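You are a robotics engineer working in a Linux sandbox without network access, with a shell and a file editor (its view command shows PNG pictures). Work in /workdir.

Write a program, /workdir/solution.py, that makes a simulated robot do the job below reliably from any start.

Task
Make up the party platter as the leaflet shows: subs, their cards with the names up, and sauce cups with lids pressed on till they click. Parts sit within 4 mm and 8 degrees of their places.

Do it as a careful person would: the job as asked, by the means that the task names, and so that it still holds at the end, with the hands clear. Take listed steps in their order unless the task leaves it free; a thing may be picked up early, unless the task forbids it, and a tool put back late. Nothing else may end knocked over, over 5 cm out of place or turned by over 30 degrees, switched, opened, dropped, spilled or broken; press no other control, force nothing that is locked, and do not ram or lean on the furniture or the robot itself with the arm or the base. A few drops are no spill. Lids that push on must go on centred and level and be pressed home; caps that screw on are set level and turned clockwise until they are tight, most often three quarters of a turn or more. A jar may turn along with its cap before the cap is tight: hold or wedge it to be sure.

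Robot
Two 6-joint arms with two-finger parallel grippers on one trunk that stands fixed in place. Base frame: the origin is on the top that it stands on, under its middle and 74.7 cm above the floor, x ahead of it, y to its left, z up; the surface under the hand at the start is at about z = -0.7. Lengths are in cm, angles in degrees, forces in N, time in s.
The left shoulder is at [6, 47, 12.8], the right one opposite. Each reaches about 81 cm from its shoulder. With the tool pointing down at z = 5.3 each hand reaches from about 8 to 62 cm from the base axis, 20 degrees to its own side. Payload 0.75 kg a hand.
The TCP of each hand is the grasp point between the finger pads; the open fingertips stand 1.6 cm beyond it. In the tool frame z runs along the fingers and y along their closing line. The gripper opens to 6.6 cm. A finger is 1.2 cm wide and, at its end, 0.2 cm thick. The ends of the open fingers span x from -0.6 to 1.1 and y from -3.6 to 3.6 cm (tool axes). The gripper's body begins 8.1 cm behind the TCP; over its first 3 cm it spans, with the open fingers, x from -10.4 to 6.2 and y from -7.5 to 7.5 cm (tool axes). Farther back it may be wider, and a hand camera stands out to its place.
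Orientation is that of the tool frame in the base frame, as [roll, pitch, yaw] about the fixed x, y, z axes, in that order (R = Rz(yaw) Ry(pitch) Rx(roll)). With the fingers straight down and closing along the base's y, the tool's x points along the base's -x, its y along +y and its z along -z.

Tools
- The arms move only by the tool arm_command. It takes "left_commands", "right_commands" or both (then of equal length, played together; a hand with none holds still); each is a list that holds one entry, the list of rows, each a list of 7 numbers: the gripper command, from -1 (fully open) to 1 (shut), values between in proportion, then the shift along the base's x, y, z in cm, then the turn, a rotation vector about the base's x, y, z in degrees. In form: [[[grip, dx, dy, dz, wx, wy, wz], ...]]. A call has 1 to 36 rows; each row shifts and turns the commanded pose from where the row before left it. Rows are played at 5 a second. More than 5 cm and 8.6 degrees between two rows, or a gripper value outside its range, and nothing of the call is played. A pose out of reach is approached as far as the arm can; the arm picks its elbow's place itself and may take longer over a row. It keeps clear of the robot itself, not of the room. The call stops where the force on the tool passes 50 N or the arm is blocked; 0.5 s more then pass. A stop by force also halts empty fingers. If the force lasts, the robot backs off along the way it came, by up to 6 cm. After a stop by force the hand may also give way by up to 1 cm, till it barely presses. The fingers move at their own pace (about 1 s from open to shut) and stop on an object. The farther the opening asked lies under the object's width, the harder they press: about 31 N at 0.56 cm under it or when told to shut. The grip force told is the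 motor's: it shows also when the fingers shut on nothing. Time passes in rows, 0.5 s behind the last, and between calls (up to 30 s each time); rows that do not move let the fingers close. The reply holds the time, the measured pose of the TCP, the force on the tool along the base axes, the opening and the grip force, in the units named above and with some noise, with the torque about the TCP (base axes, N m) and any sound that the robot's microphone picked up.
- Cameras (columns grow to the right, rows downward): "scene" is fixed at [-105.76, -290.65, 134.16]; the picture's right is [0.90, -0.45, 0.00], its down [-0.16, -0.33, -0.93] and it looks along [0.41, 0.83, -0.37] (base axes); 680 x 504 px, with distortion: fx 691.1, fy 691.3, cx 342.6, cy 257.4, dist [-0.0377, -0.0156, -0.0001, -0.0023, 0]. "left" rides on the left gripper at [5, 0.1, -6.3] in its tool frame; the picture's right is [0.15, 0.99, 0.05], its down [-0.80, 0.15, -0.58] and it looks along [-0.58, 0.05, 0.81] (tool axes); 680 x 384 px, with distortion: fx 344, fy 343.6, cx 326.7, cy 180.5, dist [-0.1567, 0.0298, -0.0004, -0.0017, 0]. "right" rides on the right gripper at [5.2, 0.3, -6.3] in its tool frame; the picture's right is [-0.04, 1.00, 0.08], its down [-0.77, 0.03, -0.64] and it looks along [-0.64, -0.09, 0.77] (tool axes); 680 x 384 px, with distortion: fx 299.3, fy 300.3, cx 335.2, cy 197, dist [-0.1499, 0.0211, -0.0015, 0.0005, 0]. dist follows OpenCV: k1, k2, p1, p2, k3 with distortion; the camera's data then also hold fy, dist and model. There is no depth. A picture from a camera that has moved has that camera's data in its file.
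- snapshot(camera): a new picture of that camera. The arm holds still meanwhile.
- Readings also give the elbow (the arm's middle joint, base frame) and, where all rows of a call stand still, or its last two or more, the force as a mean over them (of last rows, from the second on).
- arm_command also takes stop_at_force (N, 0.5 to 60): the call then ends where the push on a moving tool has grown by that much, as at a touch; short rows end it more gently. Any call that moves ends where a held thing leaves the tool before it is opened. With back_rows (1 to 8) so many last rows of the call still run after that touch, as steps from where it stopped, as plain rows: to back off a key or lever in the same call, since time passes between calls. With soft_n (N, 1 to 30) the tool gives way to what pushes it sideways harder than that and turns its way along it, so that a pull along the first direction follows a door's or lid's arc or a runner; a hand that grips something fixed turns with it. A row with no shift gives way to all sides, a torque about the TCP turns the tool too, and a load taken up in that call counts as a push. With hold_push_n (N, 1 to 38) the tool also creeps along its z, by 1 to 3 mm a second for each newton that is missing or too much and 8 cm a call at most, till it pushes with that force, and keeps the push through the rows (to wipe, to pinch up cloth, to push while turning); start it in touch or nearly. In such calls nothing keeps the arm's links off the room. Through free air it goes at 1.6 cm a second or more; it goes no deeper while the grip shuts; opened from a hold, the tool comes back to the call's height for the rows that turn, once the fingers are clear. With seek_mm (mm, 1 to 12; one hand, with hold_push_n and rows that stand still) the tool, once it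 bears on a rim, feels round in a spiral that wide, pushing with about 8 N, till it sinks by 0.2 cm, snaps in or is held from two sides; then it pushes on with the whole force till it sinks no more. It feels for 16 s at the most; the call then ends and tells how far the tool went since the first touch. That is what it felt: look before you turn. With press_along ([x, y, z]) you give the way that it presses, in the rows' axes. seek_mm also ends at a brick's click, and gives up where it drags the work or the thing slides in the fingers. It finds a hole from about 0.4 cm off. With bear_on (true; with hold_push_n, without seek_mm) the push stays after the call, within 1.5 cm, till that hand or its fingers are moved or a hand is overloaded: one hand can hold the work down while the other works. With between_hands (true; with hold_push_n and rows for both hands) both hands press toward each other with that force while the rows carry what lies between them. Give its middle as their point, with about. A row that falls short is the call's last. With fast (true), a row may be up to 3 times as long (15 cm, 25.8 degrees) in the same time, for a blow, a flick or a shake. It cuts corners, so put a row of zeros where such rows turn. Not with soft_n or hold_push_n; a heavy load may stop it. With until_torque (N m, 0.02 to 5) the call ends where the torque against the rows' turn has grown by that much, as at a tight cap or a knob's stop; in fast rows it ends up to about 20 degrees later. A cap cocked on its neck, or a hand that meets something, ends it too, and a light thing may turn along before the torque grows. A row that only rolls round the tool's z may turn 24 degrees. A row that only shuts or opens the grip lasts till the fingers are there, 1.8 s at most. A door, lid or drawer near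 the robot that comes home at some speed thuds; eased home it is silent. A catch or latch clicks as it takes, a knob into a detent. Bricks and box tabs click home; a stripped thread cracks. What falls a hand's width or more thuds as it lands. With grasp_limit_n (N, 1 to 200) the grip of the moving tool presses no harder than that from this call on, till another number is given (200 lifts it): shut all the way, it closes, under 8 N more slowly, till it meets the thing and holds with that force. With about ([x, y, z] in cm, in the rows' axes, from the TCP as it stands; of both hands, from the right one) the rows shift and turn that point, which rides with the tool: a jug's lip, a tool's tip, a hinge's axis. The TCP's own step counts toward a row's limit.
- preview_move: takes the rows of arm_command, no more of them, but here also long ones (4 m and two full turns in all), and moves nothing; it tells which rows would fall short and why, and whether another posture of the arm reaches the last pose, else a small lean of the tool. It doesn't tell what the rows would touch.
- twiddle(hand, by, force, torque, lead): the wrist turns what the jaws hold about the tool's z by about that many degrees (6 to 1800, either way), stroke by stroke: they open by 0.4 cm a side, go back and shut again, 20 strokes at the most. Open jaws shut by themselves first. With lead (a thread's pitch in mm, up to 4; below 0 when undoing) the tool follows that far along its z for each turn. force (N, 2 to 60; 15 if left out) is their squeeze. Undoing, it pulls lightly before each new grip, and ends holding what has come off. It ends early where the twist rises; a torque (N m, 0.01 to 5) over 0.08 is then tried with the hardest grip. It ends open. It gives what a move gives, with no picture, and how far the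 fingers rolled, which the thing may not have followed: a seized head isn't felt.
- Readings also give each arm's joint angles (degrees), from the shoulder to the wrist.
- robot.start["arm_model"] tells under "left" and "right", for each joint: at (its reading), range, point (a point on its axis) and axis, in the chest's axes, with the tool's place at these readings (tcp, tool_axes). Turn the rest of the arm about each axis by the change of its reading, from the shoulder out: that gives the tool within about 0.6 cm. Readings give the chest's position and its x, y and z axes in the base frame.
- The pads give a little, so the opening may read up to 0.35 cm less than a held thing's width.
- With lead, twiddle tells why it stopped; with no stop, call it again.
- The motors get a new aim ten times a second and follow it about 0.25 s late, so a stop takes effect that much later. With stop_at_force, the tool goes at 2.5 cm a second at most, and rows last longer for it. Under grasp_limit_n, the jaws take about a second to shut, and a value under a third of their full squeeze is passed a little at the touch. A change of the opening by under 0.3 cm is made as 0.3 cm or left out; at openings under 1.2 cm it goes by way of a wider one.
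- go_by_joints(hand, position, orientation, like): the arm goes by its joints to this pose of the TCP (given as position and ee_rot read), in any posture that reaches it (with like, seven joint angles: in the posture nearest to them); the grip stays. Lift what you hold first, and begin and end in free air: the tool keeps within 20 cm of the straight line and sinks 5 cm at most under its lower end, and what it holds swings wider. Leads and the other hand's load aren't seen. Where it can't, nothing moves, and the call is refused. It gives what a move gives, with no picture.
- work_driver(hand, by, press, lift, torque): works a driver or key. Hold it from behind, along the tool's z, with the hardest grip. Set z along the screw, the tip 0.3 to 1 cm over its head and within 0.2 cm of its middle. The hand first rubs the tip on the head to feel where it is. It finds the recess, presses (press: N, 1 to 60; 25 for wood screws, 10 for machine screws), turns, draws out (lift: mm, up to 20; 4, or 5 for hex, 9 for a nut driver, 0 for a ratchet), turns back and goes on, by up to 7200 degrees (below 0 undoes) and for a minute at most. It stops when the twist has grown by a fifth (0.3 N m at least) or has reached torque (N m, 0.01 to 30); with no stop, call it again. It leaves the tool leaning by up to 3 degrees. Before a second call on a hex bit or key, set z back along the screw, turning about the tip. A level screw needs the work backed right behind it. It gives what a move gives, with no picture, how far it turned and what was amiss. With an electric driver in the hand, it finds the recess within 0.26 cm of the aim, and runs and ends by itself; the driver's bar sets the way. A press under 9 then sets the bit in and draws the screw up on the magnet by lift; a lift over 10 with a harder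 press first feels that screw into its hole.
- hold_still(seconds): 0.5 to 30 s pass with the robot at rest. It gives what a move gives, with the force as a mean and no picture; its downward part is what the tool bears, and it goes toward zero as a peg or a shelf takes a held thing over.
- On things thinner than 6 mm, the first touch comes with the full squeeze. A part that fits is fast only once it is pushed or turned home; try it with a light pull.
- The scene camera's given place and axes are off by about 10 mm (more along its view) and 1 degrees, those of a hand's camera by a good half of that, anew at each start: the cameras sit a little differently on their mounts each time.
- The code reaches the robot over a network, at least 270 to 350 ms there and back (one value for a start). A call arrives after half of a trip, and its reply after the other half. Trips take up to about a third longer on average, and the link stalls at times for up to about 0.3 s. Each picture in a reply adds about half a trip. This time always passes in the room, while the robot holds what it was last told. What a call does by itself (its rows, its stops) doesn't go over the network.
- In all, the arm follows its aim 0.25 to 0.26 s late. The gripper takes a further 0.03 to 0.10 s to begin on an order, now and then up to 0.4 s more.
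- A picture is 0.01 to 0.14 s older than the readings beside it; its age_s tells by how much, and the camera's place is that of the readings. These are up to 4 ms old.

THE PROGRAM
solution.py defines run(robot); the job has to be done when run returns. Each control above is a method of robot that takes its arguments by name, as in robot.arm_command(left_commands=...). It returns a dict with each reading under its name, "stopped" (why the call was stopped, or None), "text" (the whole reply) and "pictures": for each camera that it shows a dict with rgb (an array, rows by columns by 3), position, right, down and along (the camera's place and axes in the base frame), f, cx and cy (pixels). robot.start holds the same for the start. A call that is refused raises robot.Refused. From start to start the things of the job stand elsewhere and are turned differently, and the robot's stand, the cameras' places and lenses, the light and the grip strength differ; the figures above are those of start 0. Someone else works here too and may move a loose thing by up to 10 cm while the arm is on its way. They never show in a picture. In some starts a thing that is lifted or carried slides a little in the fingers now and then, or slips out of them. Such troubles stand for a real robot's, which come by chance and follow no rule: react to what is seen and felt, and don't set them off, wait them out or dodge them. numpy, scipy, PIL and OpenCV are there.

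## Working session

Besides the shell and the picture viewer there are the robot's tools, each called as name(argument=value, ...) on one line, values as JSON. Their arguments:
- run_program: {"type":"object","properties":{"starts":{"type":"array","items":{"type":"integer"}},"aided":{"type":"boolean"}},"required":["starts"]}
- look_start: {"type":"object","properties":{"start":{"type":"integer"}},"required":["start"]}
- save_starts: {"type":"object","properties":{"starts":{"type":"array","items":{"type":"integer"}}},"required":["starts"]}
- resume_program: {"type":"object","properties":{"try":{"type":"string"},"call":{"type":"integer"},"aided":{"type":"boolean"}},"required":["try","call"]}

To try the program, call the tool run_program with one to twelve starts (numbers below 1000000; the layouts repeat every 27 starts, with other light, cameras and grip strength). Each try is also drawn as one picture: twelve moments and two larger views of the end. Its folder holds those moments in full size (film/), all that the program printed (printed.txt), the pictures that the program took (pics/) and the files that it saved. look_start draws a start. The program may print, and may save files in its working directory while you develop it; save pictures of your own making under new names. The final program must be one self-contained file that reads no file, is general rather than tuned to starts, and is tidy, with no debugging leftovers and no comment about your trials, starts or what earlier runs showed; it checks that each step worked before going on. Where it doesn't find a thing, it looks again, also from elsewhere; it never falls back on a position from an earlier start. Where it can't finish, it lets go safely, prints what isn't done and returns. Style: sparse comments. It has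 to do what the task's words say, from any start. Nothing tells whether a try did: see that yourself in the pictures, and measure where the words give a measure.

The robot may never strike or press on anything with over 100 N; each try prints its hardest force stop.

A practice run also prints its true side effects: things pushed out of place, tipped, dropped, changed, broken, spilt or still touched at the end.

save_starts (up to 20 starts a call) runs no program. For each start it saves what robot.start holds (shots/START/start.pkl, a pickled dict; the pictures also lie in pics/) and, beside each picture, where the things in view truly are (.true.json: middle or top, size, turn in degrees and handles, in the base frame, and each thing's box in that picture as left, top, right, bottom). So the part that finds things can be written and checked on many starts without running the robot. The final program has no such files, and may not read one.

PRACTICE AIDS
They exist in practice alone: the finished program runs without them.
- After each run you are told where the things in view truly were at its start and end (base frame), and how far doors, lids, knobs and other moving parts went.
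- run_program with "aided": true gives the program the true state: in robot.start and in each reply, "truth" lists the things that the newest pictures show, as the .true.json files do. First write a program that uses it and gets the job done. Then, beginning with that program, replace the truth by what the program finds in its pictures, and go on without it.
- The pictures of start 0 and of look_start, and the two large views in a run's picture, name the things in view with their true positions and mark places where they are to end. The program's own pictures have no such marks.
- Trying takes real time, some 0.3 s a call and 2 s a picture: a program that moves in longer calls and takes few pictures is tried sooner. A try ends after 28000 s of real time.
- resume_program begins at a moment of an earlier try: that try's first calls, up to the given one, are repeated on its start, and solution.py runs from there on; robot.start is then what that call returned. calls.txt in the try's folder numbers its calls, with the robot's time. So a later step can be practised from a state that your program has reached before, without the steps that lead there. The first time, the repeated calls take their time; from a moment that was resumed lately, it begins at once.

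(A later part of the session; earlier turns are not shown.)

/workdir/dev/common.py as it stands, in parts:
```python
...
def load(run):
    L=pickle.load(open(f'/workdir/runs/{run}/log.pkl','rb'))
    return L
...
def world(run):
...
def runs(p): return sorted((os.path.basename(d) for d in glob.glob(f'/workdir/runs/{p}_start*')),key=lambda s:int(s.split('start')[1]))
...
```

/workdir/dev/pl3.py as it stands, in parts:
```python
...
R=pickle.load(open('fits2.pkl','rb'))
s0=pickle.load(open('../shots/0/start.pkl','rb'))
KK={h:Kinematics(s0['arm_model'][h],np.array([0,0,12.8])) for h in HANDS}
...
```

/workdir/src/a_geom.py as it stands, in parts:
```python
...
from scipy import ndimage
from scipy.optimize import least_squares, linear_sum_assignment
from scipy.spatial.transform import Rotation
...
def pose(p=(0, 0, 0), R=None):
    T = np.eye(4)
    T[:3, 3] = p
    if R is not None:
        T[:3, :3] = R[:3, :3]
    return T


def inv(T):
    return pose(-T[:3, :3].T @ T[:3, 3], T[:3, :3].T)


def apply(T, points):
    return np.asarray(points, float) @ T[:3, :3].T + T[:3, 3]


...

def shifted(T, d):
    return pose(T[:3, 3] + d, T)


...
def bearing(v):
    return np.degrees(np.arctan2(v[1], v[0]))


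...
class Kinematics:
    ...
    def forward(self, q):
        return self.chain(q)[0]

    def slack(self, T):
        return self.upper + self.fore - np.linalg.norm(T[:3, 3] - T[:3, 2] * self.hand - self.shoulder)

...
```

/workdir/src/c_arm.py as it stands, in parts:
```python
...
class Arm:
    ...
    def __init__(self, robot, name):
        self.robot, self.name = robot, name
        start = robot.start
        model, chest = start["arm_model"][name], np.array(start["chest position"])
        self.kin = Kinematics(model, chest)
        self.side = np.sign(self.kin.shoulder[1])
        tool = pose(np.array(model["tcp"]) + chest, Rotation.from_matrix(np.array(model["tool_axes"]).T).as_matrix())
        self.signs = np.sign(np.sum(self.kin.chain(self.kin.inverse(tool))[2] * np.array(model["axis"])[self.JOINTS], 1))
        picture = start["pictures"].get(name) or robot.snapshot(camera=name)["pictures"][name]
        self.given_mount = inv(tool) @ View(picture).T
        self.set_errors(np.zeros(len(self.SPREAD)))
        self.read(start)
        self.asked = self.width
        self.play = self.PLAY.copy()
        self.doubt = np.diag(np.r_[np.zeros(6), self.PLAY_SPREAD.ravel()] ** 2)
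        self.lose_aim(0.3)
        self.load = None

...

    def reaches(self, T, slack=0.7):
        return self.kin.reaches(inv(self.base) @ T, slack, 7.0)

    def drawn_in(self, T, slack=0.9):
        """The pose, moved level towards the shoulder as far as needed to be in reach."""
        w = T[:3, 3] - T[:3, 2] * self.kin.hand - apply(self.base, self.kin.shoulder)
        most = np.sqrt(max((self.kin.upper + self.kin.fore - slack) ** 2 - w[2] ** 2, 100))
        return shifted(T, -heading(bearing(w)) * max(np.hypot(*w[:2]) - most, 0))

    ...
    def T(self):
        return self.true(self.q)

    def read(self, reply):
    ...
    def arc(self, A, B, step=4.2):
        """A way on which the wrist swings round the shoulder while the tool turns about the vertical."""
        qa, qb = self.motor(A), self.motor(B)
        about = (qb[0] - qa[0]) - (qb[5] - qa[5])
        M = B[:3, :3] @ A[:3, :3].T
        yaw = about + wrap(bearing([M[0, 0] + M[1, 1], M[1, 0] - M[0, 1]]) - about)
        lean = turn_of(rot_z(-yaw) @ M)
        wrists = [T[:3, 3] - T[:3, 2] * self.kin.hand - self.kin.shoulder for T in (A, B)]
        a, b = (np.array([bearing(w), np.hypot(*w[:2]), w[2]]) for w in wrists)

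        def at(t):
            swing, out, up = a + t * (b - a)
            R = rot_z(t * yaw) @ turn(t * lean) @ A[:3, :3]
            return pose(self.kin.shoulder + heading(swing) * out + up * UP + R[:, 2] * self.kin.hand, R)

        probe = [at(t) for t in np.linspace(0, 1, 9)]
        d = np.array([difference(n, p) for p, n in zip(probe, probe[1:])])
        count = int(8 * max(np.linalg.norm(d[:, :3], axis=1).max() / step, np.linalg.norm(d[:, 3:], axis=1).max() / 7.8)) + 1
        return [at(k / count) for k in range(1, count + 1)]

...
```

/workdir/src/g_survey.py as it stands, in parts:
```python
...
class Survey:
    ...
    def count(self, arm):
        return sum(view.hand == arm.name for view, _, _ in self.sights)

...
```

```bash
cd /workdir; cat src/x_e5.py src/x_e6.py src/x_e7.py dev/common.py dev/det1.py dev/lay.py
```

```text
def main(spy):
    job = load_state(spy, '/workdir/runs/016_start0/log.pkl', Survey)
    L, R = job.arms; pl = job.platter; s = pl.scale
    survey = job.views; job.views = []
    def find(K, at, fl=None):
        p = K.search(best_views(survey, np.array([*at, 0]), 6), s, pl.table, lambda q: np.hypot(*(q[:2] - at)) < 5, fl)
        p = distinct(p)[0]; print('found', p, p.at, bearing(p.T[:3, 0]), p.fit.share); return p
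    def look(arm, tag, p=None):
        v = arm.look(); v.tag = tag; job.views.append(v)
        if p is not None:
            v.part = (type(p).__name__, p.flavour, p.T.copy(), getattr(p, 'colour', None))
            kind = type(p).__name__.lower()
            t = min((t for t in spy.last if t['name'].endswith(kind)), key=lambda t: np.linalg.norm(t['centre'] - p.at), default=None)
            print(spy.n, tag, 'believed', p.at, round(bearing(p.T[:3, 0])), 'truth', t and (t['centre'], t['yaw'], t['tilt']), 'w', arm.width, arm.reply[arm.name + '_grip_force'])
        return v
    def refine(arm, p, tag, spread):
        v = look(arm, tag, p); f = fit_edges([v], p.model, p.T, spread, (14, 9, 6, 4))
        print('   fit', f.hits, round(f.share, 2), difference(f.T, p.T)); p.T = f.T
    def go(arm, T):
        up = lambda T: shifted(T, max(17 - T[2, 3], 0) * UP)
        arm.follow(arm.line(arm.T, up(arm.T)) + arm.arc(up(arm.T), up(T)) + arm.line(up(T), T, 2)); arm.settle(T)
    def rep(arm, tag, T):
        print(spy.n, tag, 'err', difference(arm.T, T), 'F', arm.force, 'w', arm.width, [l for l in arm.reply['text'].split('\n') if 'sound' in l or 'click' in l])
    def carry(arm, p, dz, yaw, width, force, goal, spread, rise, tipoff=0):
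        def G():
            Rr = downward(yaw()); return pose(p.at + dz * UP - Rr @ (TIP * [1, 0, 0]), Rr)
        arm.asked = OPEN
        go(arm, shifted(G(), (rise + 5) * UP)); refine(arm, p, 'far', spread)
        arm.asked = width
        arm.glide(shifted(G(), rise * UP), 1.5); arm.settle(shifted(G(), rise * UP)); refine(arm, p, 'near', spread)
        g = G(); arm.settle(shifted(g, rise * UP)); arm.glide(g, 0.8); arm.settle(g); rep(arm, 'at grasp', g); look(arm, 'open', p)
        arm.jaws(0, force); rep(arm, 'shut', g); look(arm, 'shut', p)
        H = inv(arm.T) @ p.T
        arm.glide(shifted(g, 10 * UP), 2); p.T = arm.T @ H; look(arm, 'lifted', p)
        goal = goal()
        D = goal @ inv(H)
        go(arm, shifted(D, 2.2 * UP)); p.T = arm.T @ H; look(arm, 'over', p)
        for h in (1.2, 0.6, 0.1):
            arm.glide(shifted(D, h * UP), 0.4, free=False, rest=2); rep(arm, 'down', shifted(D, h * UP))
        p.T = arm.T @ H; look(arm, 'down', p)
        arm.jaws(min(OPEN, arm.width + 1.5)); rep(arm, 'opened', D)
        arm.glide(shifted(D, 8 * UP), 1.5); p.T = goal; refine(arm, p, 'placed', spread)
    at = lambda c, z, yaw=0: pl.T @ pose(np.array(c) * s + z * UP, rot_z(yaw))
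    try:
        p = find(Sub, (41.3, 20.1), 'turkey')
        if p.T[1, 0] > 0: p.T = p.T @ pose(R=rot_z(180))
        carry(L, p, 0.6, lambda: bearing(p.T[:3, 0]), OPEN, 4.5, lambda: at(pl.POCKETS[0][0], p.half[2] - pl.DEPTH * s), (.5, .5, .3, 2, 2, 5), 4.6)
        L.glide(shifted(L.T, 8 * UP)); job.park(L)
        c = find(Cup, (19.7, -35))
        carry(R, c, 1.6, lambda: 20, OPEN, 4.5, lambda: at(pl.WELLS[3], c.half[2] - pl.DEPTH * s, 90), (.5, .5, .2, .5, .5, .01), 2.8)
        l = find(Lid, (25.4, -48.9))
        carry(R, l, 1.3, lambda: 0, OPEN, 4.5, lambda: pose(c.at + (c.half[2] + 0.35) * UP), (.5, .5, .1, .5, .5, .01), 1.8)
        save_state(job, spy, 'lid.pkl'); print('cup', c.at)
        R.jaws(0, 200)
        T = pose(c.at + (c.half[2] + 1.0) * UP - downward(0) @ TIP, downward(0))
        R.glide(shifted(T, 0.5 * UP)); R.settle(shifted(T, 0.5 * UP))
        for d in (0, 0.3, 0.6, 1.0, 1.5, 2, 2.5, 3, 3.5, 4):
            R.follow([shifted(T, -d * UP)], rest=2, free=False); rep(R, f'press {d}', T)
            if 'click' in R.reply['text']: break
        R.follow(R.line(T, shifted(T, 6 * UP))); R.jaws(OPEN); look(R, 'pressed', l)
        k = find(Card, (46.3, -29.9), 'veggie')
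        if k.T[1, 0] < 0: k.T = k.T @ pose(R=rot_z(180))
        carry(R, k, k.half[2] - 0.5, lambda: bearing(k.T[:3, 0]), 2.2, 200, lambda: at(pl.SLOTS[2], k.half[2] - pl.DEPTH * s, 180), (.5, .5, .3, 2, 2, 5), 3.0)
    finally:
        save_state(job, spy)

def main(spy):
    now = spy.start
    job = load_state(spy, '/workdir/runs/017_start0/log.pkl', Survey)
    L, R = job.arms; pl = job.platter; s = pl.scale
    v = [v for v in job.views if v.tag == 'over'][-1]; job.views = []
    R.read(now); R.asked = 0; R.lose_aim(0.2)
    card = Card(v.part[2], s, 'veggie'); H0 = inv(v.tool) @ card.T
    print(H0)
    H0 = pose(H0[:3, 3] * [1, 0, 1], rot_y(180)); hx, _, hz = card.half
    def look():
        v = R.look(); job.views.append(v); v.tag = 'x'; card.T = R.T @ H0; v.part = ('Card', 'veggie', card.T, None)
        f = fit_edges([v], card.model, card.T, (.3, .1, .3, 1, 3, 1), (8, 6, 4))
        g = fit_edges([v.without([card.solid()])], pl.model, pl.T, (.7, .7, .1, .3, .3, 1.5), (20, 14, 9, 6, 4, 3))
        d = difference(g.T, pl.T); pl.T = g.T
        tr = {t['name']: t for t in spy.last}
        print('   platter', g.hits, round(g.share, 2), d[[0, 1, 5]], 'inhand', (inv(card.T) @ f.T)[:3, 3], turn_of(inv(card.T) @ f.T), [tr['veggie card'][k] for k in ('centre', 'yaw', 'tilt')])
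    R.glide(shifted(R.T, 0.3 * UP)); look()
    for k, phi, ex, ey, eyaw, epitch in ((1, 0, 0, 0, 0, 0), (1, 0, 0, .08, 0, 0), (1, 0, 0, -.08, 0, 0), (1, 9, 0, 0, 0, 0), (1, 9, 0.2, .2, 1.5, 0), (-1, 9, 0.2, -.2, 1.5, 3), (1, 9, -0.2, -.15, -2, 3), (-1, 9, -0.25, .15, 2, -3), (1, 9, 0.3, .25, 0, -3)):
        print('trial', k, phi, ex, ey, eyaw, epitch)
        def at(inset, y, h, tilt):
            return pl.T @ pose(np.array(pl.SLOTS[2]) * s, rot_z(180)) @ nudge((ex, ey, 0, 0, epitch, eyaw)) @ pose((k * (hx - inset), y, h), rot_y(k * tilt)) @ pose((-k * hx, 0, hz)) @ inv(H0)
        def go(tag, *keys):
            path = [at(*(np.array(a[:4]) + (np.array(b[:4]) - a[:4]) * t)) for a, b in zip(keys, keys[1:]) for t in np.arange(1, b[4] + 1) / b[4]]
            R.follow(path, rest=2, free=False)
            e = inv(path[-1] @ H0) @ R.T @ H0
            print('  ', tag, e[:3, 3], turn_of(e), 'F', R.force, R.heard); return e[2, 3]
        i = 0.6 * (phi > 0)
        R.glide(at(i, 0, 0.5, phi), 0.5); R.settle(at(i, 0, 0.5, phi)); look(); R.settle(at(i, 0, 0.4, phi), 0.03)
        z = go('poke', (i, 0, .4, phi), (i, 0, -.5, phi, 6))
        if z > 0.25 and phi:
            z = go('sweep', (i, 0, -.5, phi), (i, .4, -.5, phi, 5), (i, -.4, -.5, phi, 10), (i, 0, -.5, phi, 5))
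        if z < 0.25:
            o = -0.3 * (phi > 0)
            go('seat', (i, 0, -.5, phi), (o, 0, -.6, phi, 5), (o, 0, -.65, 0, 8), (o / 2, 0, -1.2, 0, 4))
        look()
        R.glide(shifted(R.T, 2 * UP), 0.5)
    save_state(job, spy)

def main(spy):
    now = spy.start
    job = load_state(spy, '/workdir/runs/017_start0/lid.pkl', Survey)
    L, R = job.arms; pl = job.platter; s = pl.scale
    v = [v for v in job.views if v.tag == 'over'][-1]; job.views = []
    R.read(now); R.asked = 0; R.lose_aim(0.2)
    lid = Lid(v.part[2], s); cup = np.array([27.18, -16.07, 1.43])
    def look(tag, spread):
        v = R.look(); job.views.append(v); v.tag = tag; v.part = ('Lid', None, lid.T, None)
        f = fit_edges([v], lid.model, lid.T, spread, (14, 9, 6, 4)); lid.T = f.T
        c = [t for t in spy.last if 'garlic' in t['name']][0]['centre']
        t = min((t for t in spy.last if 'lid' in t['name']), key=lambda t: np.linalg.norm(t['centre'] - lid.at))
        print('  ', tag, f.hits, round(f.share, 2), 'seen', lid.at - cup, round(angle_between(lid.T[:3, 2], UP), 1), 'true', np.array(t['centre']) - c, t['tilt'], c, 'H', (inv(v.tool) @ lid.T)[:3, 3])
    look('held', (.3, .3, .3, 3, 3, .01)); H = inv(R.T) @ pose(lid.at)
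    offs = ((0, 0), (0.2, 0), (0, 0.3), (-0.3, -0.3), (0.55, 0), (0.12, 0.12))
    for off in offs:
        print('off', off)
        D = pose(cup + (*off, 1.8 * s + 0.5 * s)) @ inv(H)
        R.glide(shifted(D, 0.4 * UP), 0.5); R.settle(shifted(D, 0.4 * UP))
        R.glide(shifted(D, -0.2 * UP), 0.2, free=False, rest=2); print('   err', difference(R.T, shifted(D, -0.2 * UP)))
        lid.T = R.T @ H; look('down', (.3, .3, .3, 3, 3, .01))
        R.jaws(OPEN); R.glide(shifted(D, 3 * UP), 1); look('free', (.3, .3, .3, 5, 5, .01))
        if off is offs[-1]: break
        G = pose(lid.at) @ inv(H); R.settle(shifted(G, 2 * UP)); R.glide(G, 0.5); R.settle(G); R.jaws(0, 4.5)
        R.glide(shifted(G, 2.5 * UP), 0.5); lid.T = R.T @ H; look('held', (.3, .3, .3, 5, 5, .01)); H = inv(R.T) @ pose(lid.at)
    R.jaws(0, 200)
    Rr = downward(55, 30); T = pose(cup + (1.8 * s + 0.55) * UP - Rr @ (0.86, 0, 1.6), Rr)
    R.glide(shifted(T, 1.5 * UP)); R.settle(shifted(T, 0.5 * UP)); R.glide(T, 0.2, free=False)
    for F in (4, 8, 12, 16, 24, 32):
        R.follow([shifted(T, -0.1 * UP)], rest=2, free=False, push=F); print(F, difference(R.T, T), R.force, R.heard)
    R.follow([T]); R.glide(shifted(T, 4 * UP)); R.jaws(OPEN); R.glide(shifted(D, 3 * UP), 1); look('free', (.3, .3, .3, 5, 5, .01))
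    save_state(job, spy)
import sys, pickle, glob, json, os
sys.path.insert(0,'/workdir/dev')
from mont import mont
for _f in sorted(glob.glob('/workdir/src/[a-w]_*.py')):
    exec(compile(open(_f).read(),_f,'exec'))
np.set_printoptions(precision=2,suppress=True,linewidth=200)
def load(run):
    L=pickle.load(open(f'/workdir/runs/{run}/log.pkl','rb'))
    return L
def bgr(rgb): return np.ascontiguousarray(rgb[...,::-1])
def Tcam(c): return pose(c['position'],Rotation.from_matrix(np.c_[c['right'],c['down'],c['along']]).as_matrix())
def Tread(r,h): return pose(r[h+'_position'],Rotation.from_euler('xyz',r[h+'_ee_rot'],degrees=True).as_matrix())
def proj(c,T,P):
    Q=apply(inv(T),P); x=Q[...,0]/Q[...,2]; y=Q[...,1]/Q[...,2]
    k1,k2,p1,p2,k3=c['dist']; r2=x*x+y*y; g=1+k1*r2+k2*r2*r2
    return np.stack([(x*g+2*p1*x*y+p2*(r2+2*x*x))*c['f']+c['cx'],(y*g+p1*(r2+2*y*y)+2*p2*x*y)*c['fy']+c['cy']],-1)
class _R: pass
def world(run):
    L=load(run); r=_R(); r.start=L['start']
    arms=[Arm(r,h) for h in HANDS]
    for a,e in zip(arms,L['errors']): a.set_errors(e)
    views=[]
    for d in L['views']:
        v=View.__new__(View); v.__dict__.update(d); v.layers={}; v.grey=as_bytes(v.rgb.astype(np.float32).mean(2)); v.free=np.ones(v.grey.shape,np.uint8)
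        arms[HANDS.index(v.hand)].locate(v); views.append(v)
    return L,arms,views,Platter(*L['platter'])
def runs(p): return sorted((os.path.basename(d) for d in glob.glob(f'/workdir/runs/{p}_start*')),key=lambda s:int(s.split('start')[1]))
def truths(L,pl):
    tp=[t for t in L['truth'] if 'platter' in t['name']][0]
    off=pl.T[:3,3]-tp['centre']-np.array([0,0,pl.HEIGHT*pl.scale/2])
    return [dict(t,c=np.array(t['centre'])+off) for t in L['truth']]
def draw(im,v,model,T,col=(0,255,255),k=1):
    for e,*_ in model(v,apply(inv(T),v.T[:3,3])):
        P=apply(T,e.points)
        for p in v.project(P)[v.sees(P)]: cv2.circle(im,tuple(np.round(((p+.5)*k-.5)*8).astype(int)),10,col,-1,cv2.LINE_AA,3)
from common import *
import time, io, multiprocessing as mp
cv2.setNumThreads(1)
KINDS=os.environ.get('K','SCUL')
def one(run):
    out=io.StringIO(); P=lambda *a:print(*a,file=out)
    L,arms,views,pl=world(run); s=pl.scale; table=pl.T[2,3]-pl.HEIGHT*s
    t0=time.time()
    lf=Leaflet(views,pl); plan=lf.read_plan(views); t1=time.time()
    def within(p):
        q=apply(inv(lf.T),p)
        return min(np.hypot(*(p-a.kin.shoulder)[:2]) for a in arms)<76 and p[0]>-8 and not (abs(q[0])<21*lf.scale and q[2]<1)
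    found=[]
    for K,c in ((Sub,'S'),(Card,'C')):
        if c in KINDS:
            for fl in FLAVOURS: found+=K.search(views,s,table,within,fl)
    t2=time.time()
    for K,c in ((Cup,'U'),(Lid,'L')):
        if c in KINDS: found+=K.search(views,s,table,within)
    n=len(found); found=distinct(found)
    cups=[p for p in found if isinstance(p,Cup)][:4]
    if cups:
        for c,nm in zip(cups,name_by_colour([c.colour for c in cups],SAUCES)): c.flavour=nm
    TT=[t for t in truths(L,pl) if {'sub':'S','card':'C','cup':'U','lid':'L'}.get(t['name'].split()[-1],'?') in KINDS]; worst=0; low=1
    msg=[]
    for p in found:
        t=min(TT,key=lambda t:np.linalg.norm(t['c']-p.at)); d=p.at-t['c']; tilt=angle_between(p.T[:3,2],UP)
        yaw=wrap(bearing(p.T[:3,0])-t['yaw'],180)*isinstance(p,Coloured)
        ok=str(p).split()[0]==t['name'].split()[0] and str(p).split()[-1]==t['name'].split()[-1] and np.linalg.norm(d)<1.2 and abs(tilt-t['tilt'])<6 and abs(yaw)<5
        if ok: t['ok']=1; worst=max(worst,np.linalg.norm(d)); low=min(low,p.fit.share)
        elif isinstance(p,Lid) and sum(isinstance(q,Lid) for q in found)==4: low=min(low,p.fit.share)
        else: msg.append(('   ?',p,p.at,round(p.fit.share,2),p.fit.hits,'tilt',round(tilt),'| near',t['name'],d,t['tilt'],round(yaw)))
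    P(run,'leaf',round(lf.scale,2),round(lf.fit.share,2),np.round(lf.T[:3,3],1),round(angle_between(lf.T[:3,2],UP)),plan and ''.join(x[0] for x in plan[0]+plan[1]),'t',np.round(np.diff([t0,t1,t2,time.time()])),n,len(found),'worst',round(worst,2),'low',round(low,2))
    for m in msg: P(*m)
    for t in TT:
        if 'ok' not in t: P('   MISSED',t['name'],t['c'])
if __name__=='__main__':
    R=[r for r in sum((runs(p) if '_' not in p else [p] for p in sys.argv[1:]),[]) if r!='014_start9']
    with mp.Pool(2) as pool:
        for o in pool.imap(one,R): print(o,end='',flush=True)
import json,glob,numpy as np,cv2,os,sys
sys.path.insert(0,'/workdir/dev')
from mont import mont
def things(s):
    T={}
    for c in ('scene','left','right'):
        for t in json.load(open(f'/workdir/shots/{s}/pics/000_{c}.true.json'))['things']:
            T[(t['name'],tuple(t['centre']))]=t
    return list(T.values())
col={'ham':(0,0,255),'turkey':(255,0,0),'veggie':(0,160,0),'marinara':(0,0,255),'garlic':(150,150,150),'pesto':(0,160,0),'honey':(0,200,230),'sauce':(0,0,0),'party':(0,0,0)}
def draw(T,k=3.3):
    im=np.full((int(85*k),int(150*k),3),255,np.uint8)
    P=lambda x,y:(int((75-y)*k),int((80-x)*k))
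    for y in (47,-47):
        cv2.circle(im,P(6,y),int(59*k),(200,200,200),1); cv2.circle(im,P(6,y),int(69*k),(230,200,200),1); cv2.circle(im,P(6,y),int(6*k),(100,100,100),-1)
    cv2.circle(im,P(0,0),5,(100,100,100),-1)
    for t in T:
        c=col.get(t['name'].split()[0],(128,0,128)); x,y,_=t['centre']
        if t['name'].split()[-1] in('cup','lid'):
            cv2.circle(im,P(x,y),int(t['size'][0]/2*k),c,-1 if 'cup' in t['name'] else 1)
        else:
            a=np.radians(t['yaw']); u=np.array([np.cos(a),np.sin(a)]); v=np.array([-u[1],u[0]])
            q=[np.array([x,y])+i*u*t['size'][0]/2+j*v*t['size'][1]/2 for i,j in((1,1),(1,-1),(-1,-1),(-1,1))]
            cv2.polylines(im,[np.array([P(*p) for p in q])],True,c,1)
            if 'platter' in t['name']: cv2.line(im,P(*q[0]),P(*q[3]),(0,0,0),3)
            if t['tilt']>2: cv2.putText(im,str(t['tilt']),P(x,y+2),0,0.4,(0,0,0),1)
    return im
if __name__=='__main__':
    mont([draw(things(s)) for s in range(27)],4,'/tmp/m.png',1,list(range(27)))
```

```bash
cd /workdir/dev; cat mont.py ortho.py; python3 lay.py; python3 -c "
import cv2; im=cv2.imread('/tmp/m.png'); print(im.shape)"
```

```text
import cv2, numpy as np, sys
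def mont(ims, cols, out, scale=1.0, labels=None):
    h=max(i.shape[0] for i in ims); w=max(i.shape[1] for i in ims)
    rows=(len(ims)+cols-1)//cols
    M=np.zeros((rows*h,cols*w,3),np.uint8)
    for k,i in enumerate(ims):
        i=i.copy()
        if labels: cv2.putText(i,str(labels[k]),(5,20),0,0.7,(0,255,255),2)
        M[k//cols*h:k//cols*h+i.shape[0],k%cols*w:k%cols*w+i.shape[1]]=i
    if scale!=1: M=cv2.resize(M,None,fx=scale,fy=scale,interpolation=cv2.INTER_AREA if scale<1 else cv2.INTER_CUBIC)
    cv2.imwrite(out,M)
if __name__=='__main__':
    out=sys.argv[1]; cols=int(sys.argv[2]); sc=float(sys.argv[3])
    fs=sys.argv[4:]
    import os
    mont([cv2.imread(f) for f in fs],cols,out,sc,[os.path.basename(f)[:-4] if 'shots' not in f else f.split('/')[1] for f in fs])
from common import *
ims=[]
for run in runs(sys.argv[1]):
    L,arms,views,pl=world(run)
    z=pl.T[2,3]-pl.HEIGHT*pl.scale
    grid=level_grid((-15,85),(-90,90),z,0.3)
    best=np.full(grid.shape[:2],1e9); im=np.zeros(grid.shape,np.uint8)
    for v in views:
        d=np.linalg.norm((grid-v.T[:3,3])[...,:2],axis=-1)/v.T[2,3]; ok=v.sees(grid)&(d<best)
        im[ok]=sample(v.rgb,v.project(grid))[ok]; best[ok]=d[ok]
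    im=bgr(im[::-1,::-1])
    for y in (60,0,-60): cv2.line(im,(int((90-y)/.3),0),(int((90-y)/.3),20),(255,255,255))
    for x in (0,50,70): cv2.line(im,(0,int((85-x)/.3)),(20,int((85-x)/.3)),(255,255,255))
    ims.append(im)
mont(ims,3,'/tmp/m.png',1,[r.split('start')[1] for r in runs(sys.argv[1])])
(1960, 1980, 3)
```

View /tmp/m.png

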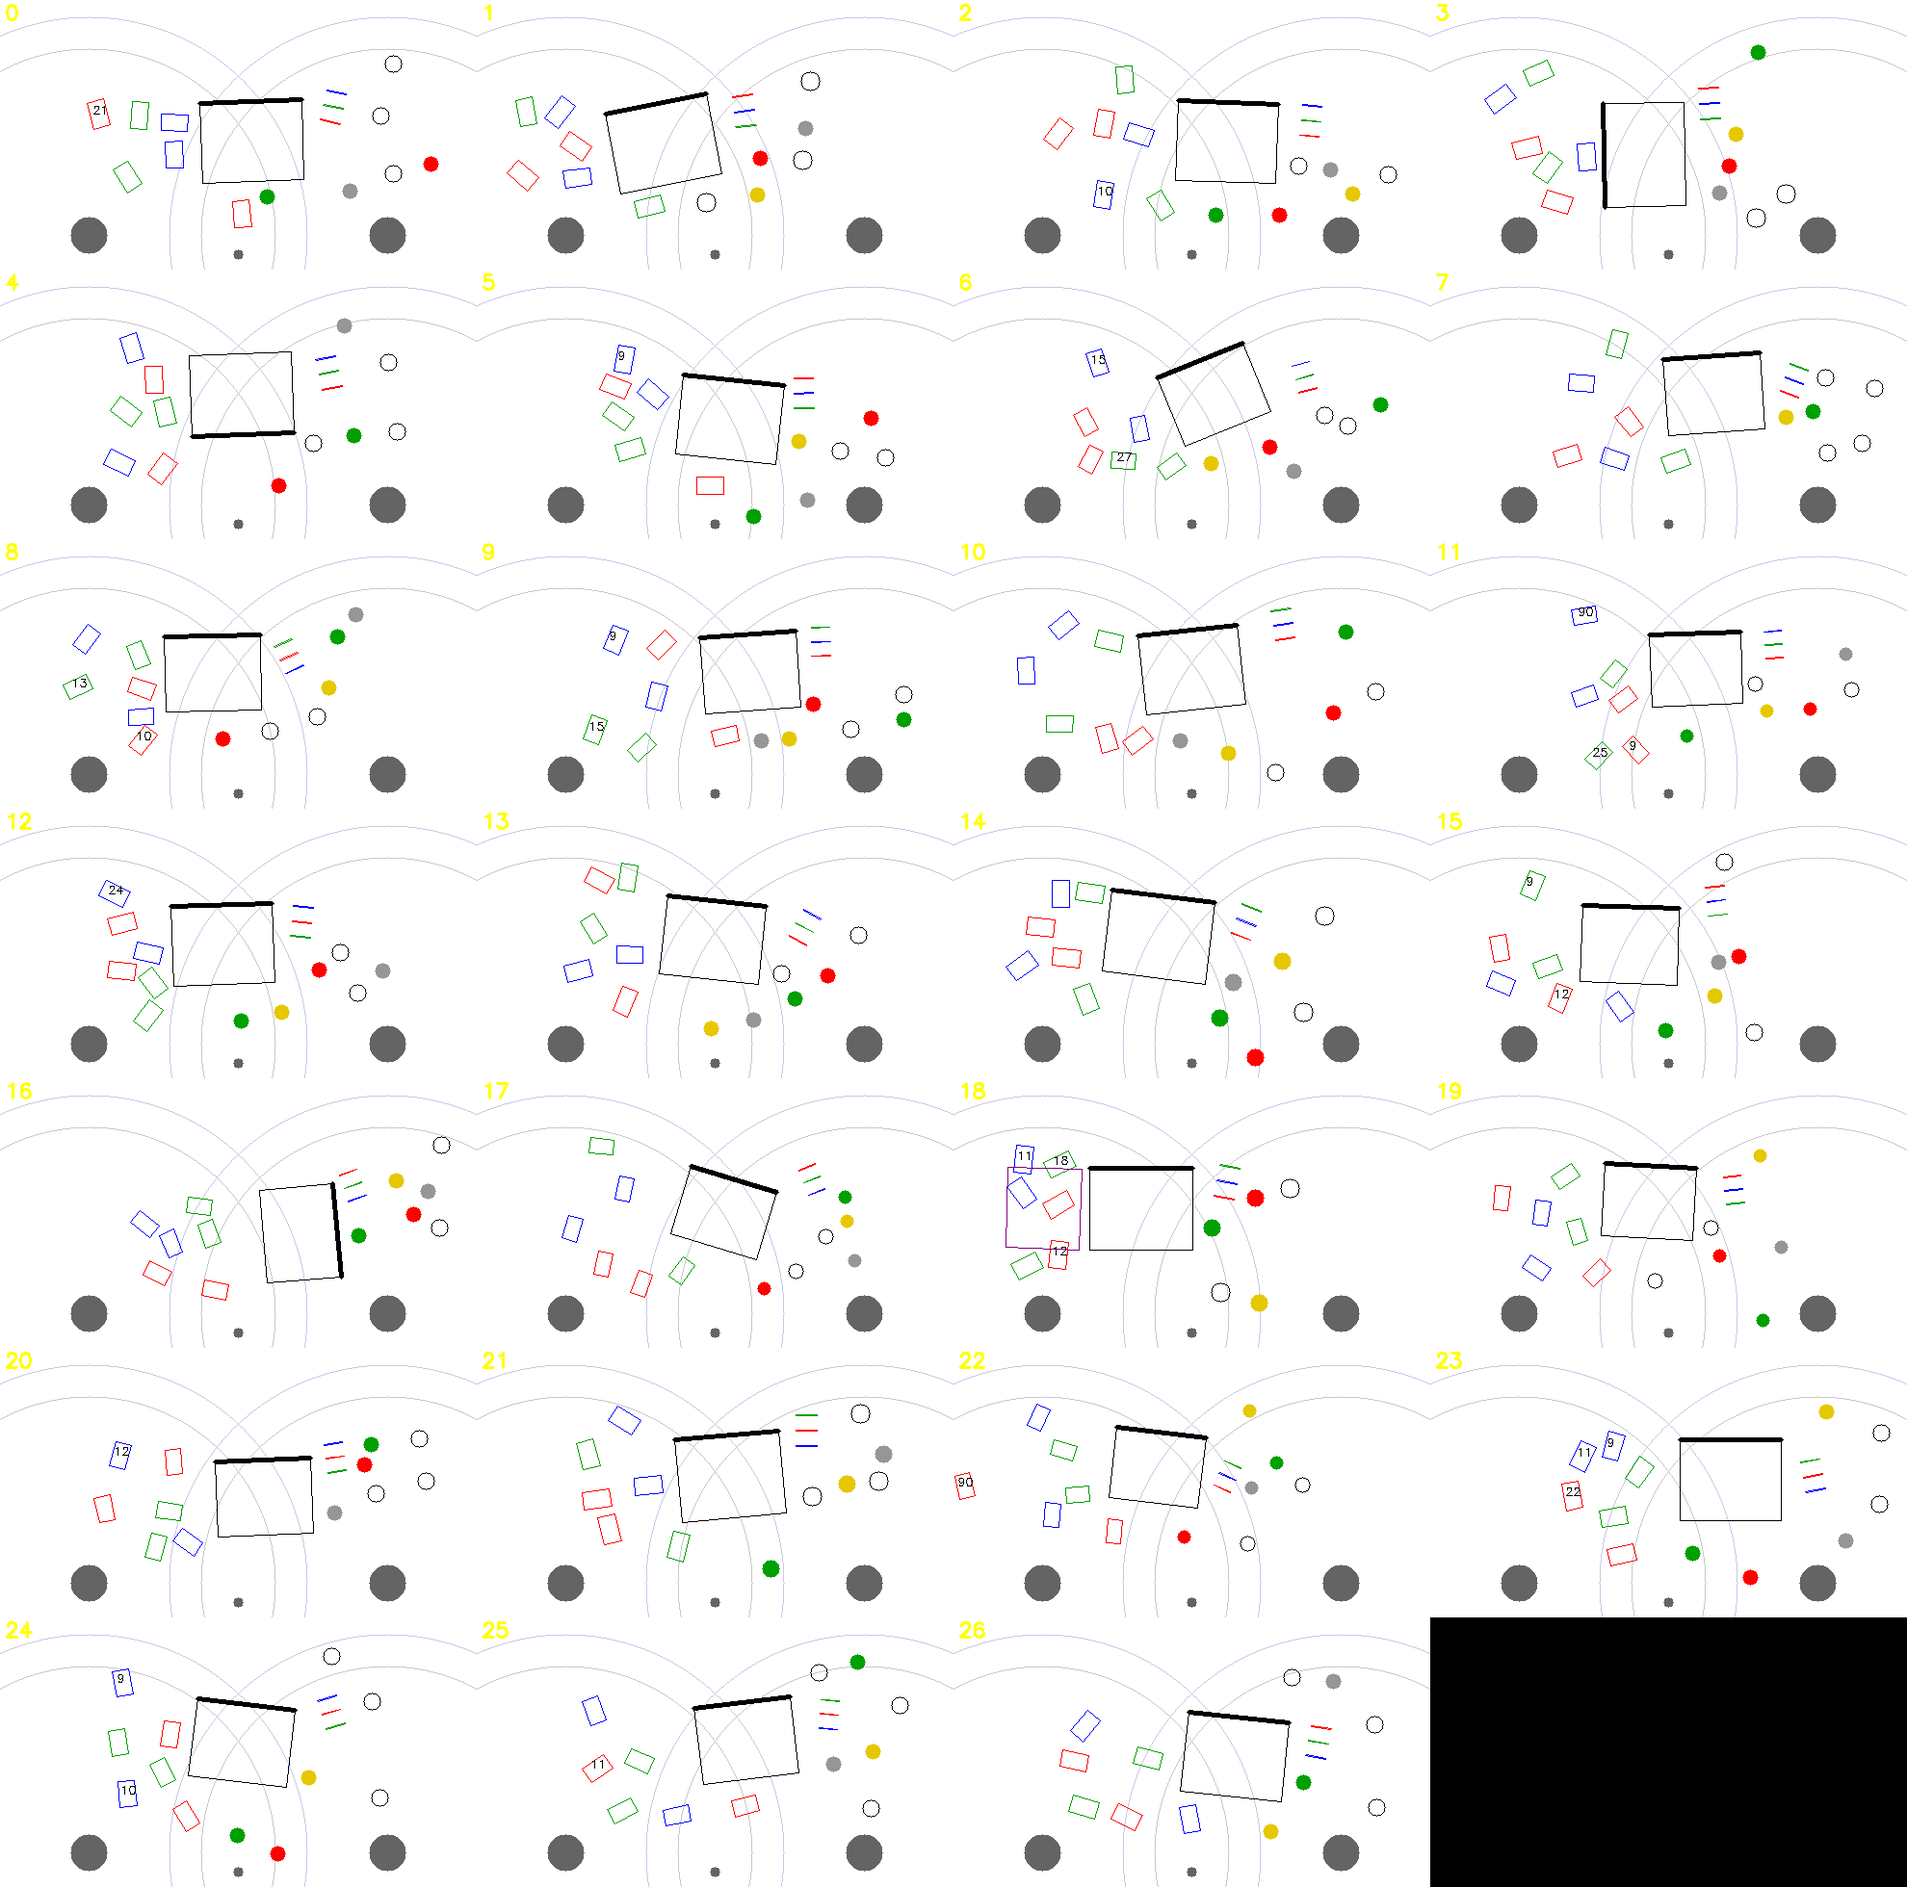

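View /workdir/start0/pics/000_scene.png

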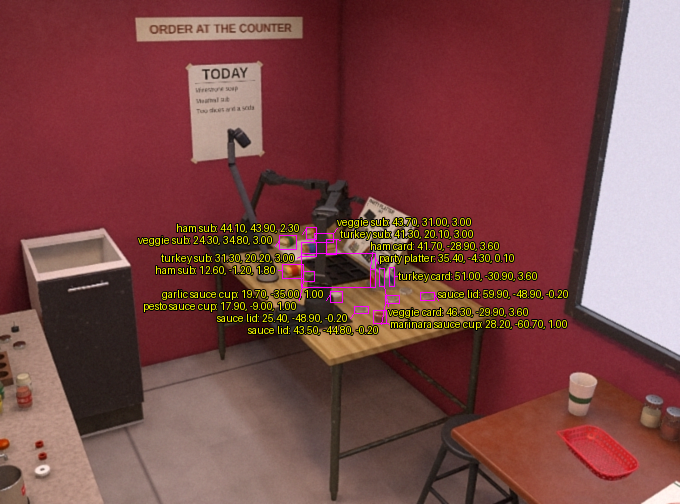

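```bash
cd /workdir/dev; sed -i 's/mont(ims,3,/mont(ims,int(os.environ.get("C",3)),/; s/,1,\[r.split/,float(os.environ.get("S",1)),[r.split/' ortho.py; C=4 S=0.75 python3 ortho.py '01[345]'
```

```text
(no output)
```

View /tmp/m.png

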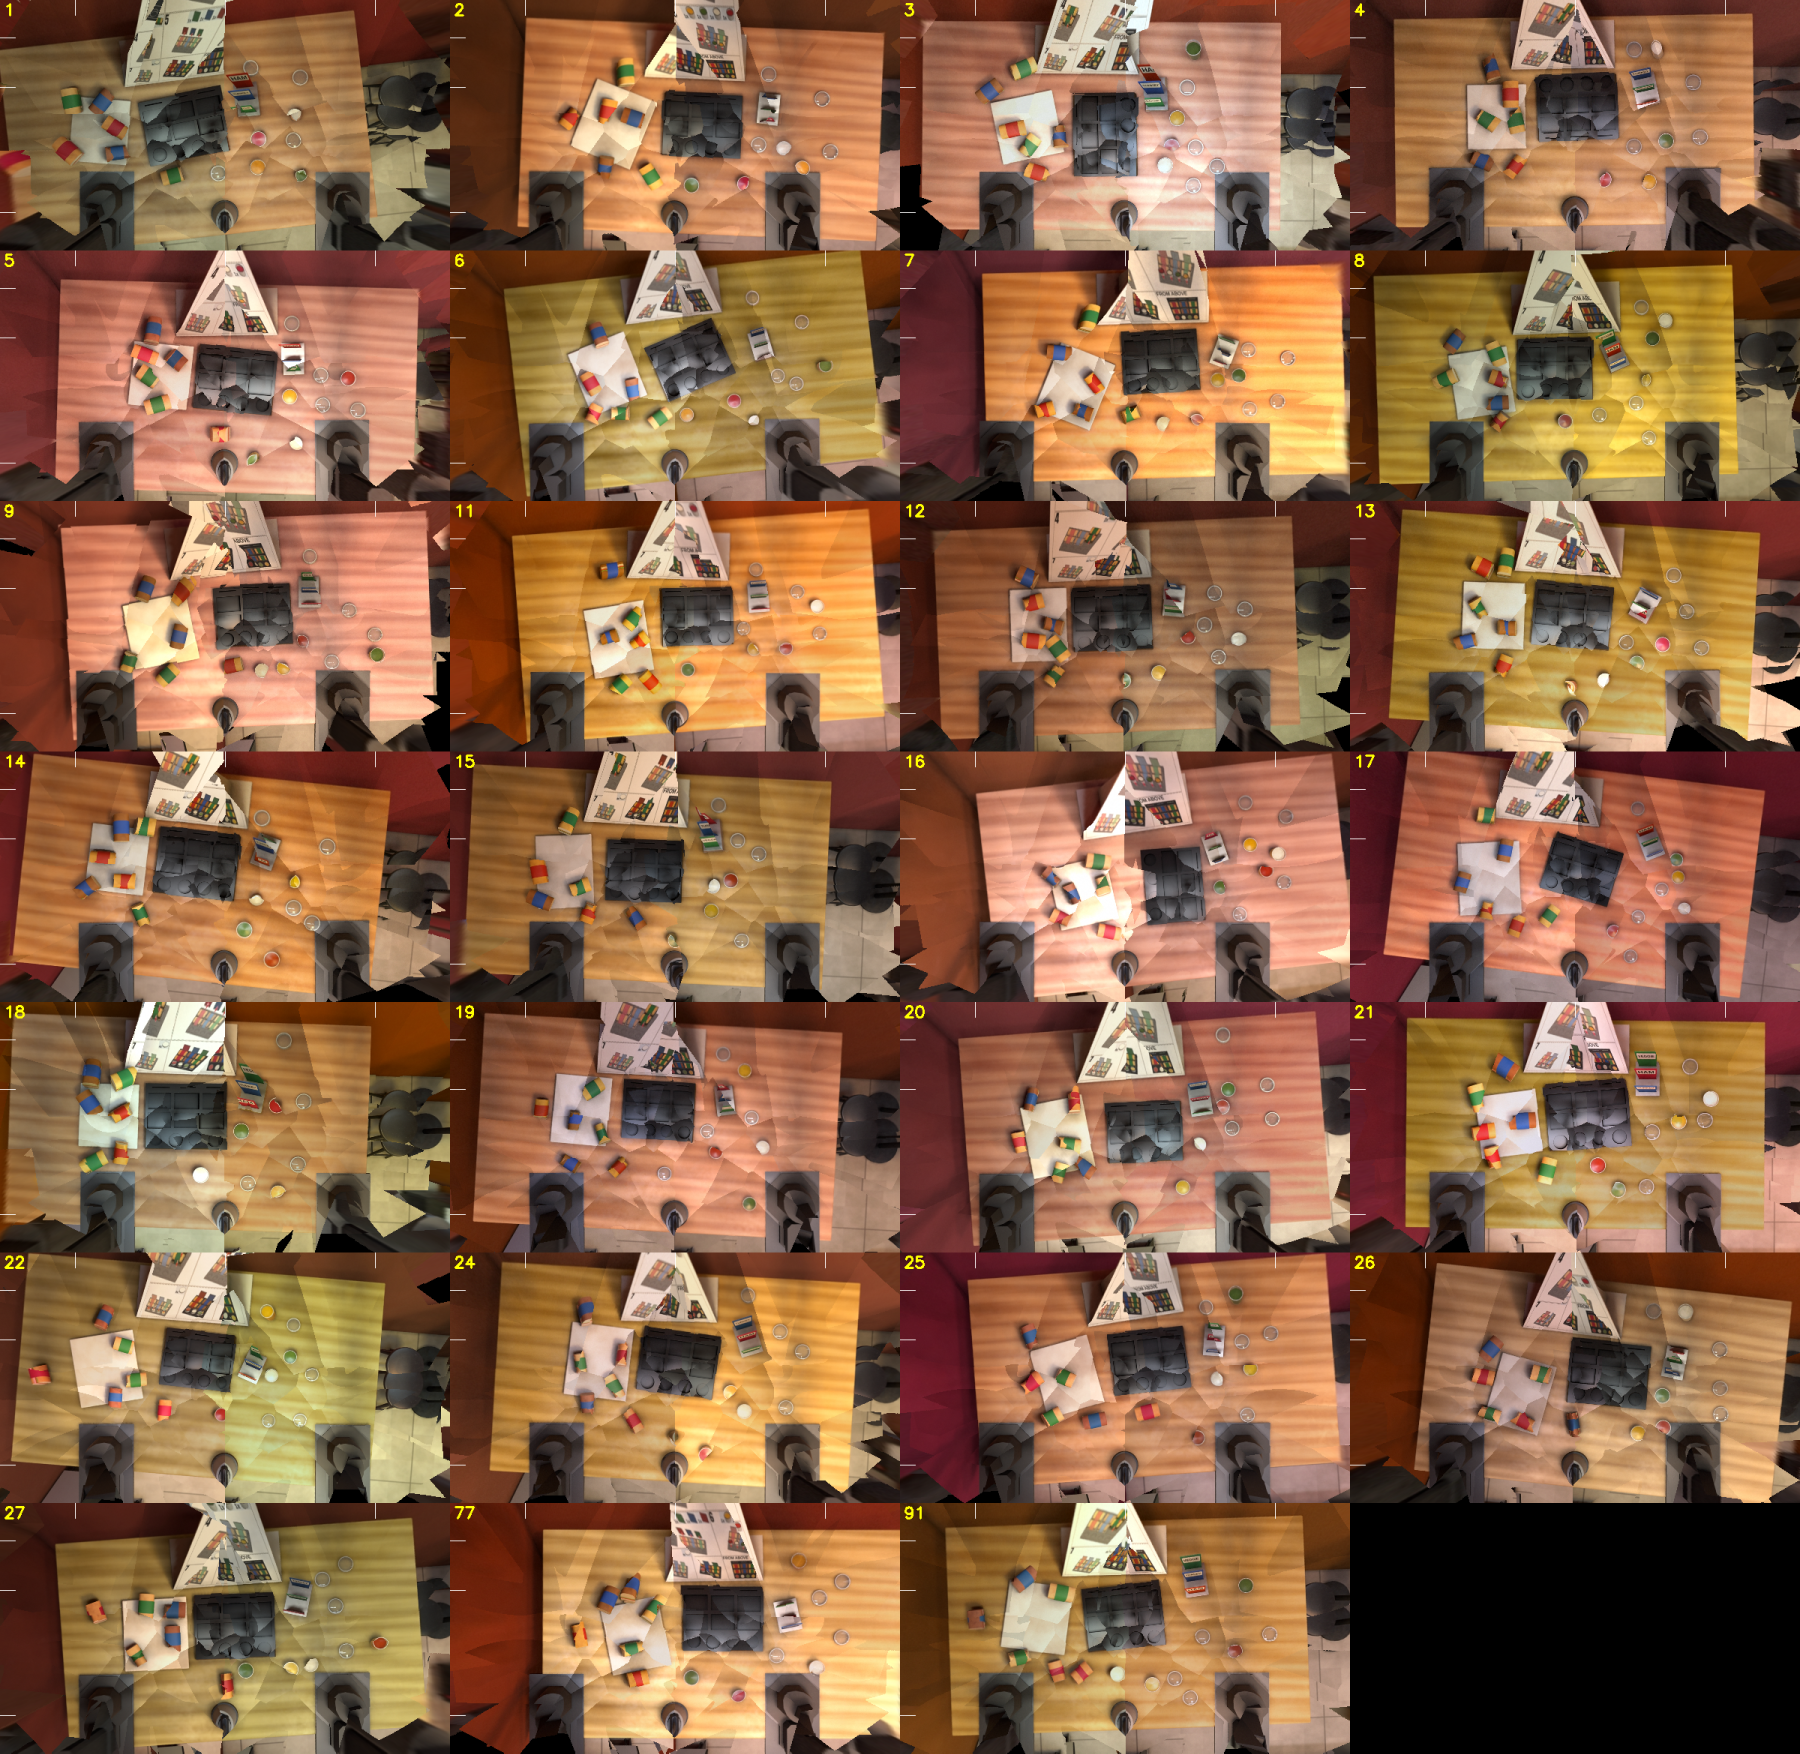

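```bash
cd /workdir; python3 - <<'E'
import re,pickle
s=pickle.load(open('shots/0/start.pkl','rb')); print(s['arm_model']['left']['range'])
def sub(f,a,b):
    t=open(f).read(); assert t.count(a)==1,(f,a,t.count(a)); open(f,'w').write(t.replace(a,b))
t=open('src/a_geom.py').read()
t=t[:t.index("    def slack(self, T):")]+'''    def wrist(self, T):
        return T[..., :3, 3] - T[..., :3, 2] * self.hand - self.shoulder

    def inverse(self, T):
        w = self.wrist(T)
        d = np.linalg.norm(w, axis=-1)
        bend = np.arccos(np.clip((d * d - self.upper ** 2 - self.fore ** 2) / (2 * self.upper * self.fore), -1, 1))
        lean = np.arccos(w[..., 2] / d) - np.arctan2(self.fore * np.sin(bend), self.upper + self.fore * np.cos(bend))
        swing = np.arctan2(w[..., 1], w[..., 0])
        M = Rotation.from_euler("zy", -np.stack([swing, lean + bend], -1)).as_matrix() @ T[..., :3, :3]
        q = [swing, lean, bend, np.arctan2(M[..., 1, 2], M[..., 0, 2]), np.arccos(np.clip(M[..., 2, 2], -1, 1)),
             np.arctan2(M[..., 2, 1], -M[..., 2, 0])]
        return np.degrees(np.stack(q, -1)) + [0, -self.crank, self.crank, 0, 0, 0]

    def reaches(self, T, slack, spare):
        q = self.inverse(T)
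        inside = np.all((q > self.limits[:, 0] + spare) & (q < self.limits[:, 1] - spare), -1)
        near = np.linalg.norm(self.wrist(T), axis=-1) < self.upper + self.fore - slack
        return near & inside & (q[..., 2] < 160) & (q[..., 4] > 15) & (np.abs(q[..., 3]) < 100)
'''
t=t.replace("from scipy.optimize import least_squares, linear_sum_assignment","from scipy.optimize import linear_sum_assignment")
t=t.replace('''def shifted(T, d):
    return pose(T[:3, 3] + d, T)''','''def shifted(T, d):
    return pose(d) @ T''')
open('src/a_geom.py','w').write(t)
sub('src/c_arm.py','''    def reaches(self, T, slack=0.7):
        return self.kin.reaches(inv(self.base) @ T, slack, 7.0)''','''    def reaches(self, T, slack=0.6, spare=7.0):
        return self.kin.reaches(inv(self.base) @ T, slack, spare)''')
sub('src/c_arm.py','''        w = T[:3, 3] - T[:3, 2] * self.kin.hand - apply(self.base, self.kin.shoulder)
''','''        w = self.kin.wrist(inv(self.base) @ T)
''')
sub('src/c_arm.py','''        wrists = [T[:3, 3] - T[:3, 2] * self.kin.hand - self.kin.shoulder for T in (A, B)]
        a, b = (np.array([bearing(w), np.hypot(*w[:2]), w[2]]) for w in wrists)''','''        a, b = (np.array([bearing(w), np.hypot(*w[:2]), w[2]]) for w in map(self.kin.wrist, (A, B)))''')
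E
cd dev; cat > t.py <<'E'
from common import *
L,arms,views,pl=world(runs('013')[0])
a=arms[0]; q=np.array([20,10,60,15,80,-120.]); print(a.kin.inverse(a.kin.forward(q)), a.kin.inverse(np.array([a.kin.forward(q)]*2)), a.kin.upper+a.kin.fore, a.kin.hand, a.kin.crank, a.kin.limits)
print(views[3].rgb.dtype, [ (t['name'],t['size']) for t in L['truth']][:30])
E
python3 t.py; grep -h "heard" ../runs/017_start0/log.txt | head -3 | cut -c1-900; ls ../runs/017_start0 ../runs/017_start0/pics | head -30; df -h /workdir | tail -1; du -sh ../runs
```

```text
[[-175.0, 175.0], [-104.0, 70.0], [0.0, 0.0], [2.0, 178.0], [-175.0, 175.0], [-105.0, 126.0], [-175.0, 175.0]]
[  20.   10.   60.   15.   80. -120.] [[  20.   10.   60.   15.   80. -120.]
 [  20.   10.   60.   15.   80. -120.]] 60.58943588579869 19.97565017715318 11.229415322212562 [[-175.  175.]
 [-104.   70.]
 [   2.  178.]
 [-175.  175.]
 [-105.  126.]
 [-175.  175.]]
uint8 [('party platter', [32.5, 25.6, 1.8]), ('ham sub', [8.5, 5.4, 5.2]), ('ham sub', [8.5, 5.4, 5.2]), ('ham card', [6.4, 0.3, 8.0]), ('turkey sub', [8.5, 5.4, 5.2]), ('turkey sub', [8.5, 5.4, 5.2]), ('turkey card', [6.4, 0.3, 8.0]), ('veggie sub', [8.5, 5.4, 5.2]), ('veggie sub', [8.5, 5.4, 5.2]), ('veggie card', [6.4, 0.3, 8.0]), ('marinara sauce cup', [5.4, 5.4, 3.6]), ('garlic sauce cup', [5.4, 5.4, 3.6]), ('honey mustard sauce cup', [5.4, 5.4, 3.6]), ('sauce lid', [6.1, 6.1, 1.0]), ('sauce lid', [6.1, 6.1, 1.0]), ('sauce lid', [6.1, 6.1, 1.0]), ('pesto sauce cup', [5.4, 5.4, 3.6])]
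205 arm_command {'right_commands': (3, 1.0)} None time_s: 302.9 | left_position: [28.1, 44.26, 22.0] | left_ee_rot: [-178.1, -18.3, 176.9] | left_ft_force: [4.0, -0.9, 0.7] | left_mean force: [3.91, -0.82, 1.44] | left_wrist_torque: [0.03, -0.09, -0.06] | left_gripper_width: 6.5 | left_grip_force: 0.1 | left_joint angles: [4.9, -13.8, 0.0, 108.4, 2.5, 103.7, 2.2] | right_position: [27.55, -16.67, 5.32] | right_ee_rot: [-178.9, -1.6, -179.6] | right_ft_force: [-0.4, -0.9, 8.8] | right_mean force: [-1.03, -1.52, 8.62] | right_wrist_torque: [-0.04, 0.06, -0.03] | right_gripper_width: 0.0 | right_grip_force: 23.5 | right_joint angles: [54.3, 12.3, 0.0, 109.0, 0.7, 60.6, 53.5] | right joints allow a turn about the tool's z of: [120.0, -220.0] | heard: snap
../runs/017_start0:
calls.txt
film
film.png
lid.pkl
log.pkl
log.txt
out.txt
pics
printed.txt
solution.py

../runs/017_start0/pics:
137_left.json
137_left.png
139_left.json
139_left.png
145_left.json
145_left.png
147_left.json
147_left.png
149_left.json
149_left.png
155_left.json
155_left.png
160_left.json
160_left.png
163_left.json
163_left.png
171_right.json
/dev/vda        252G  4.6G   77G   6% /
2.7G	../runs
```

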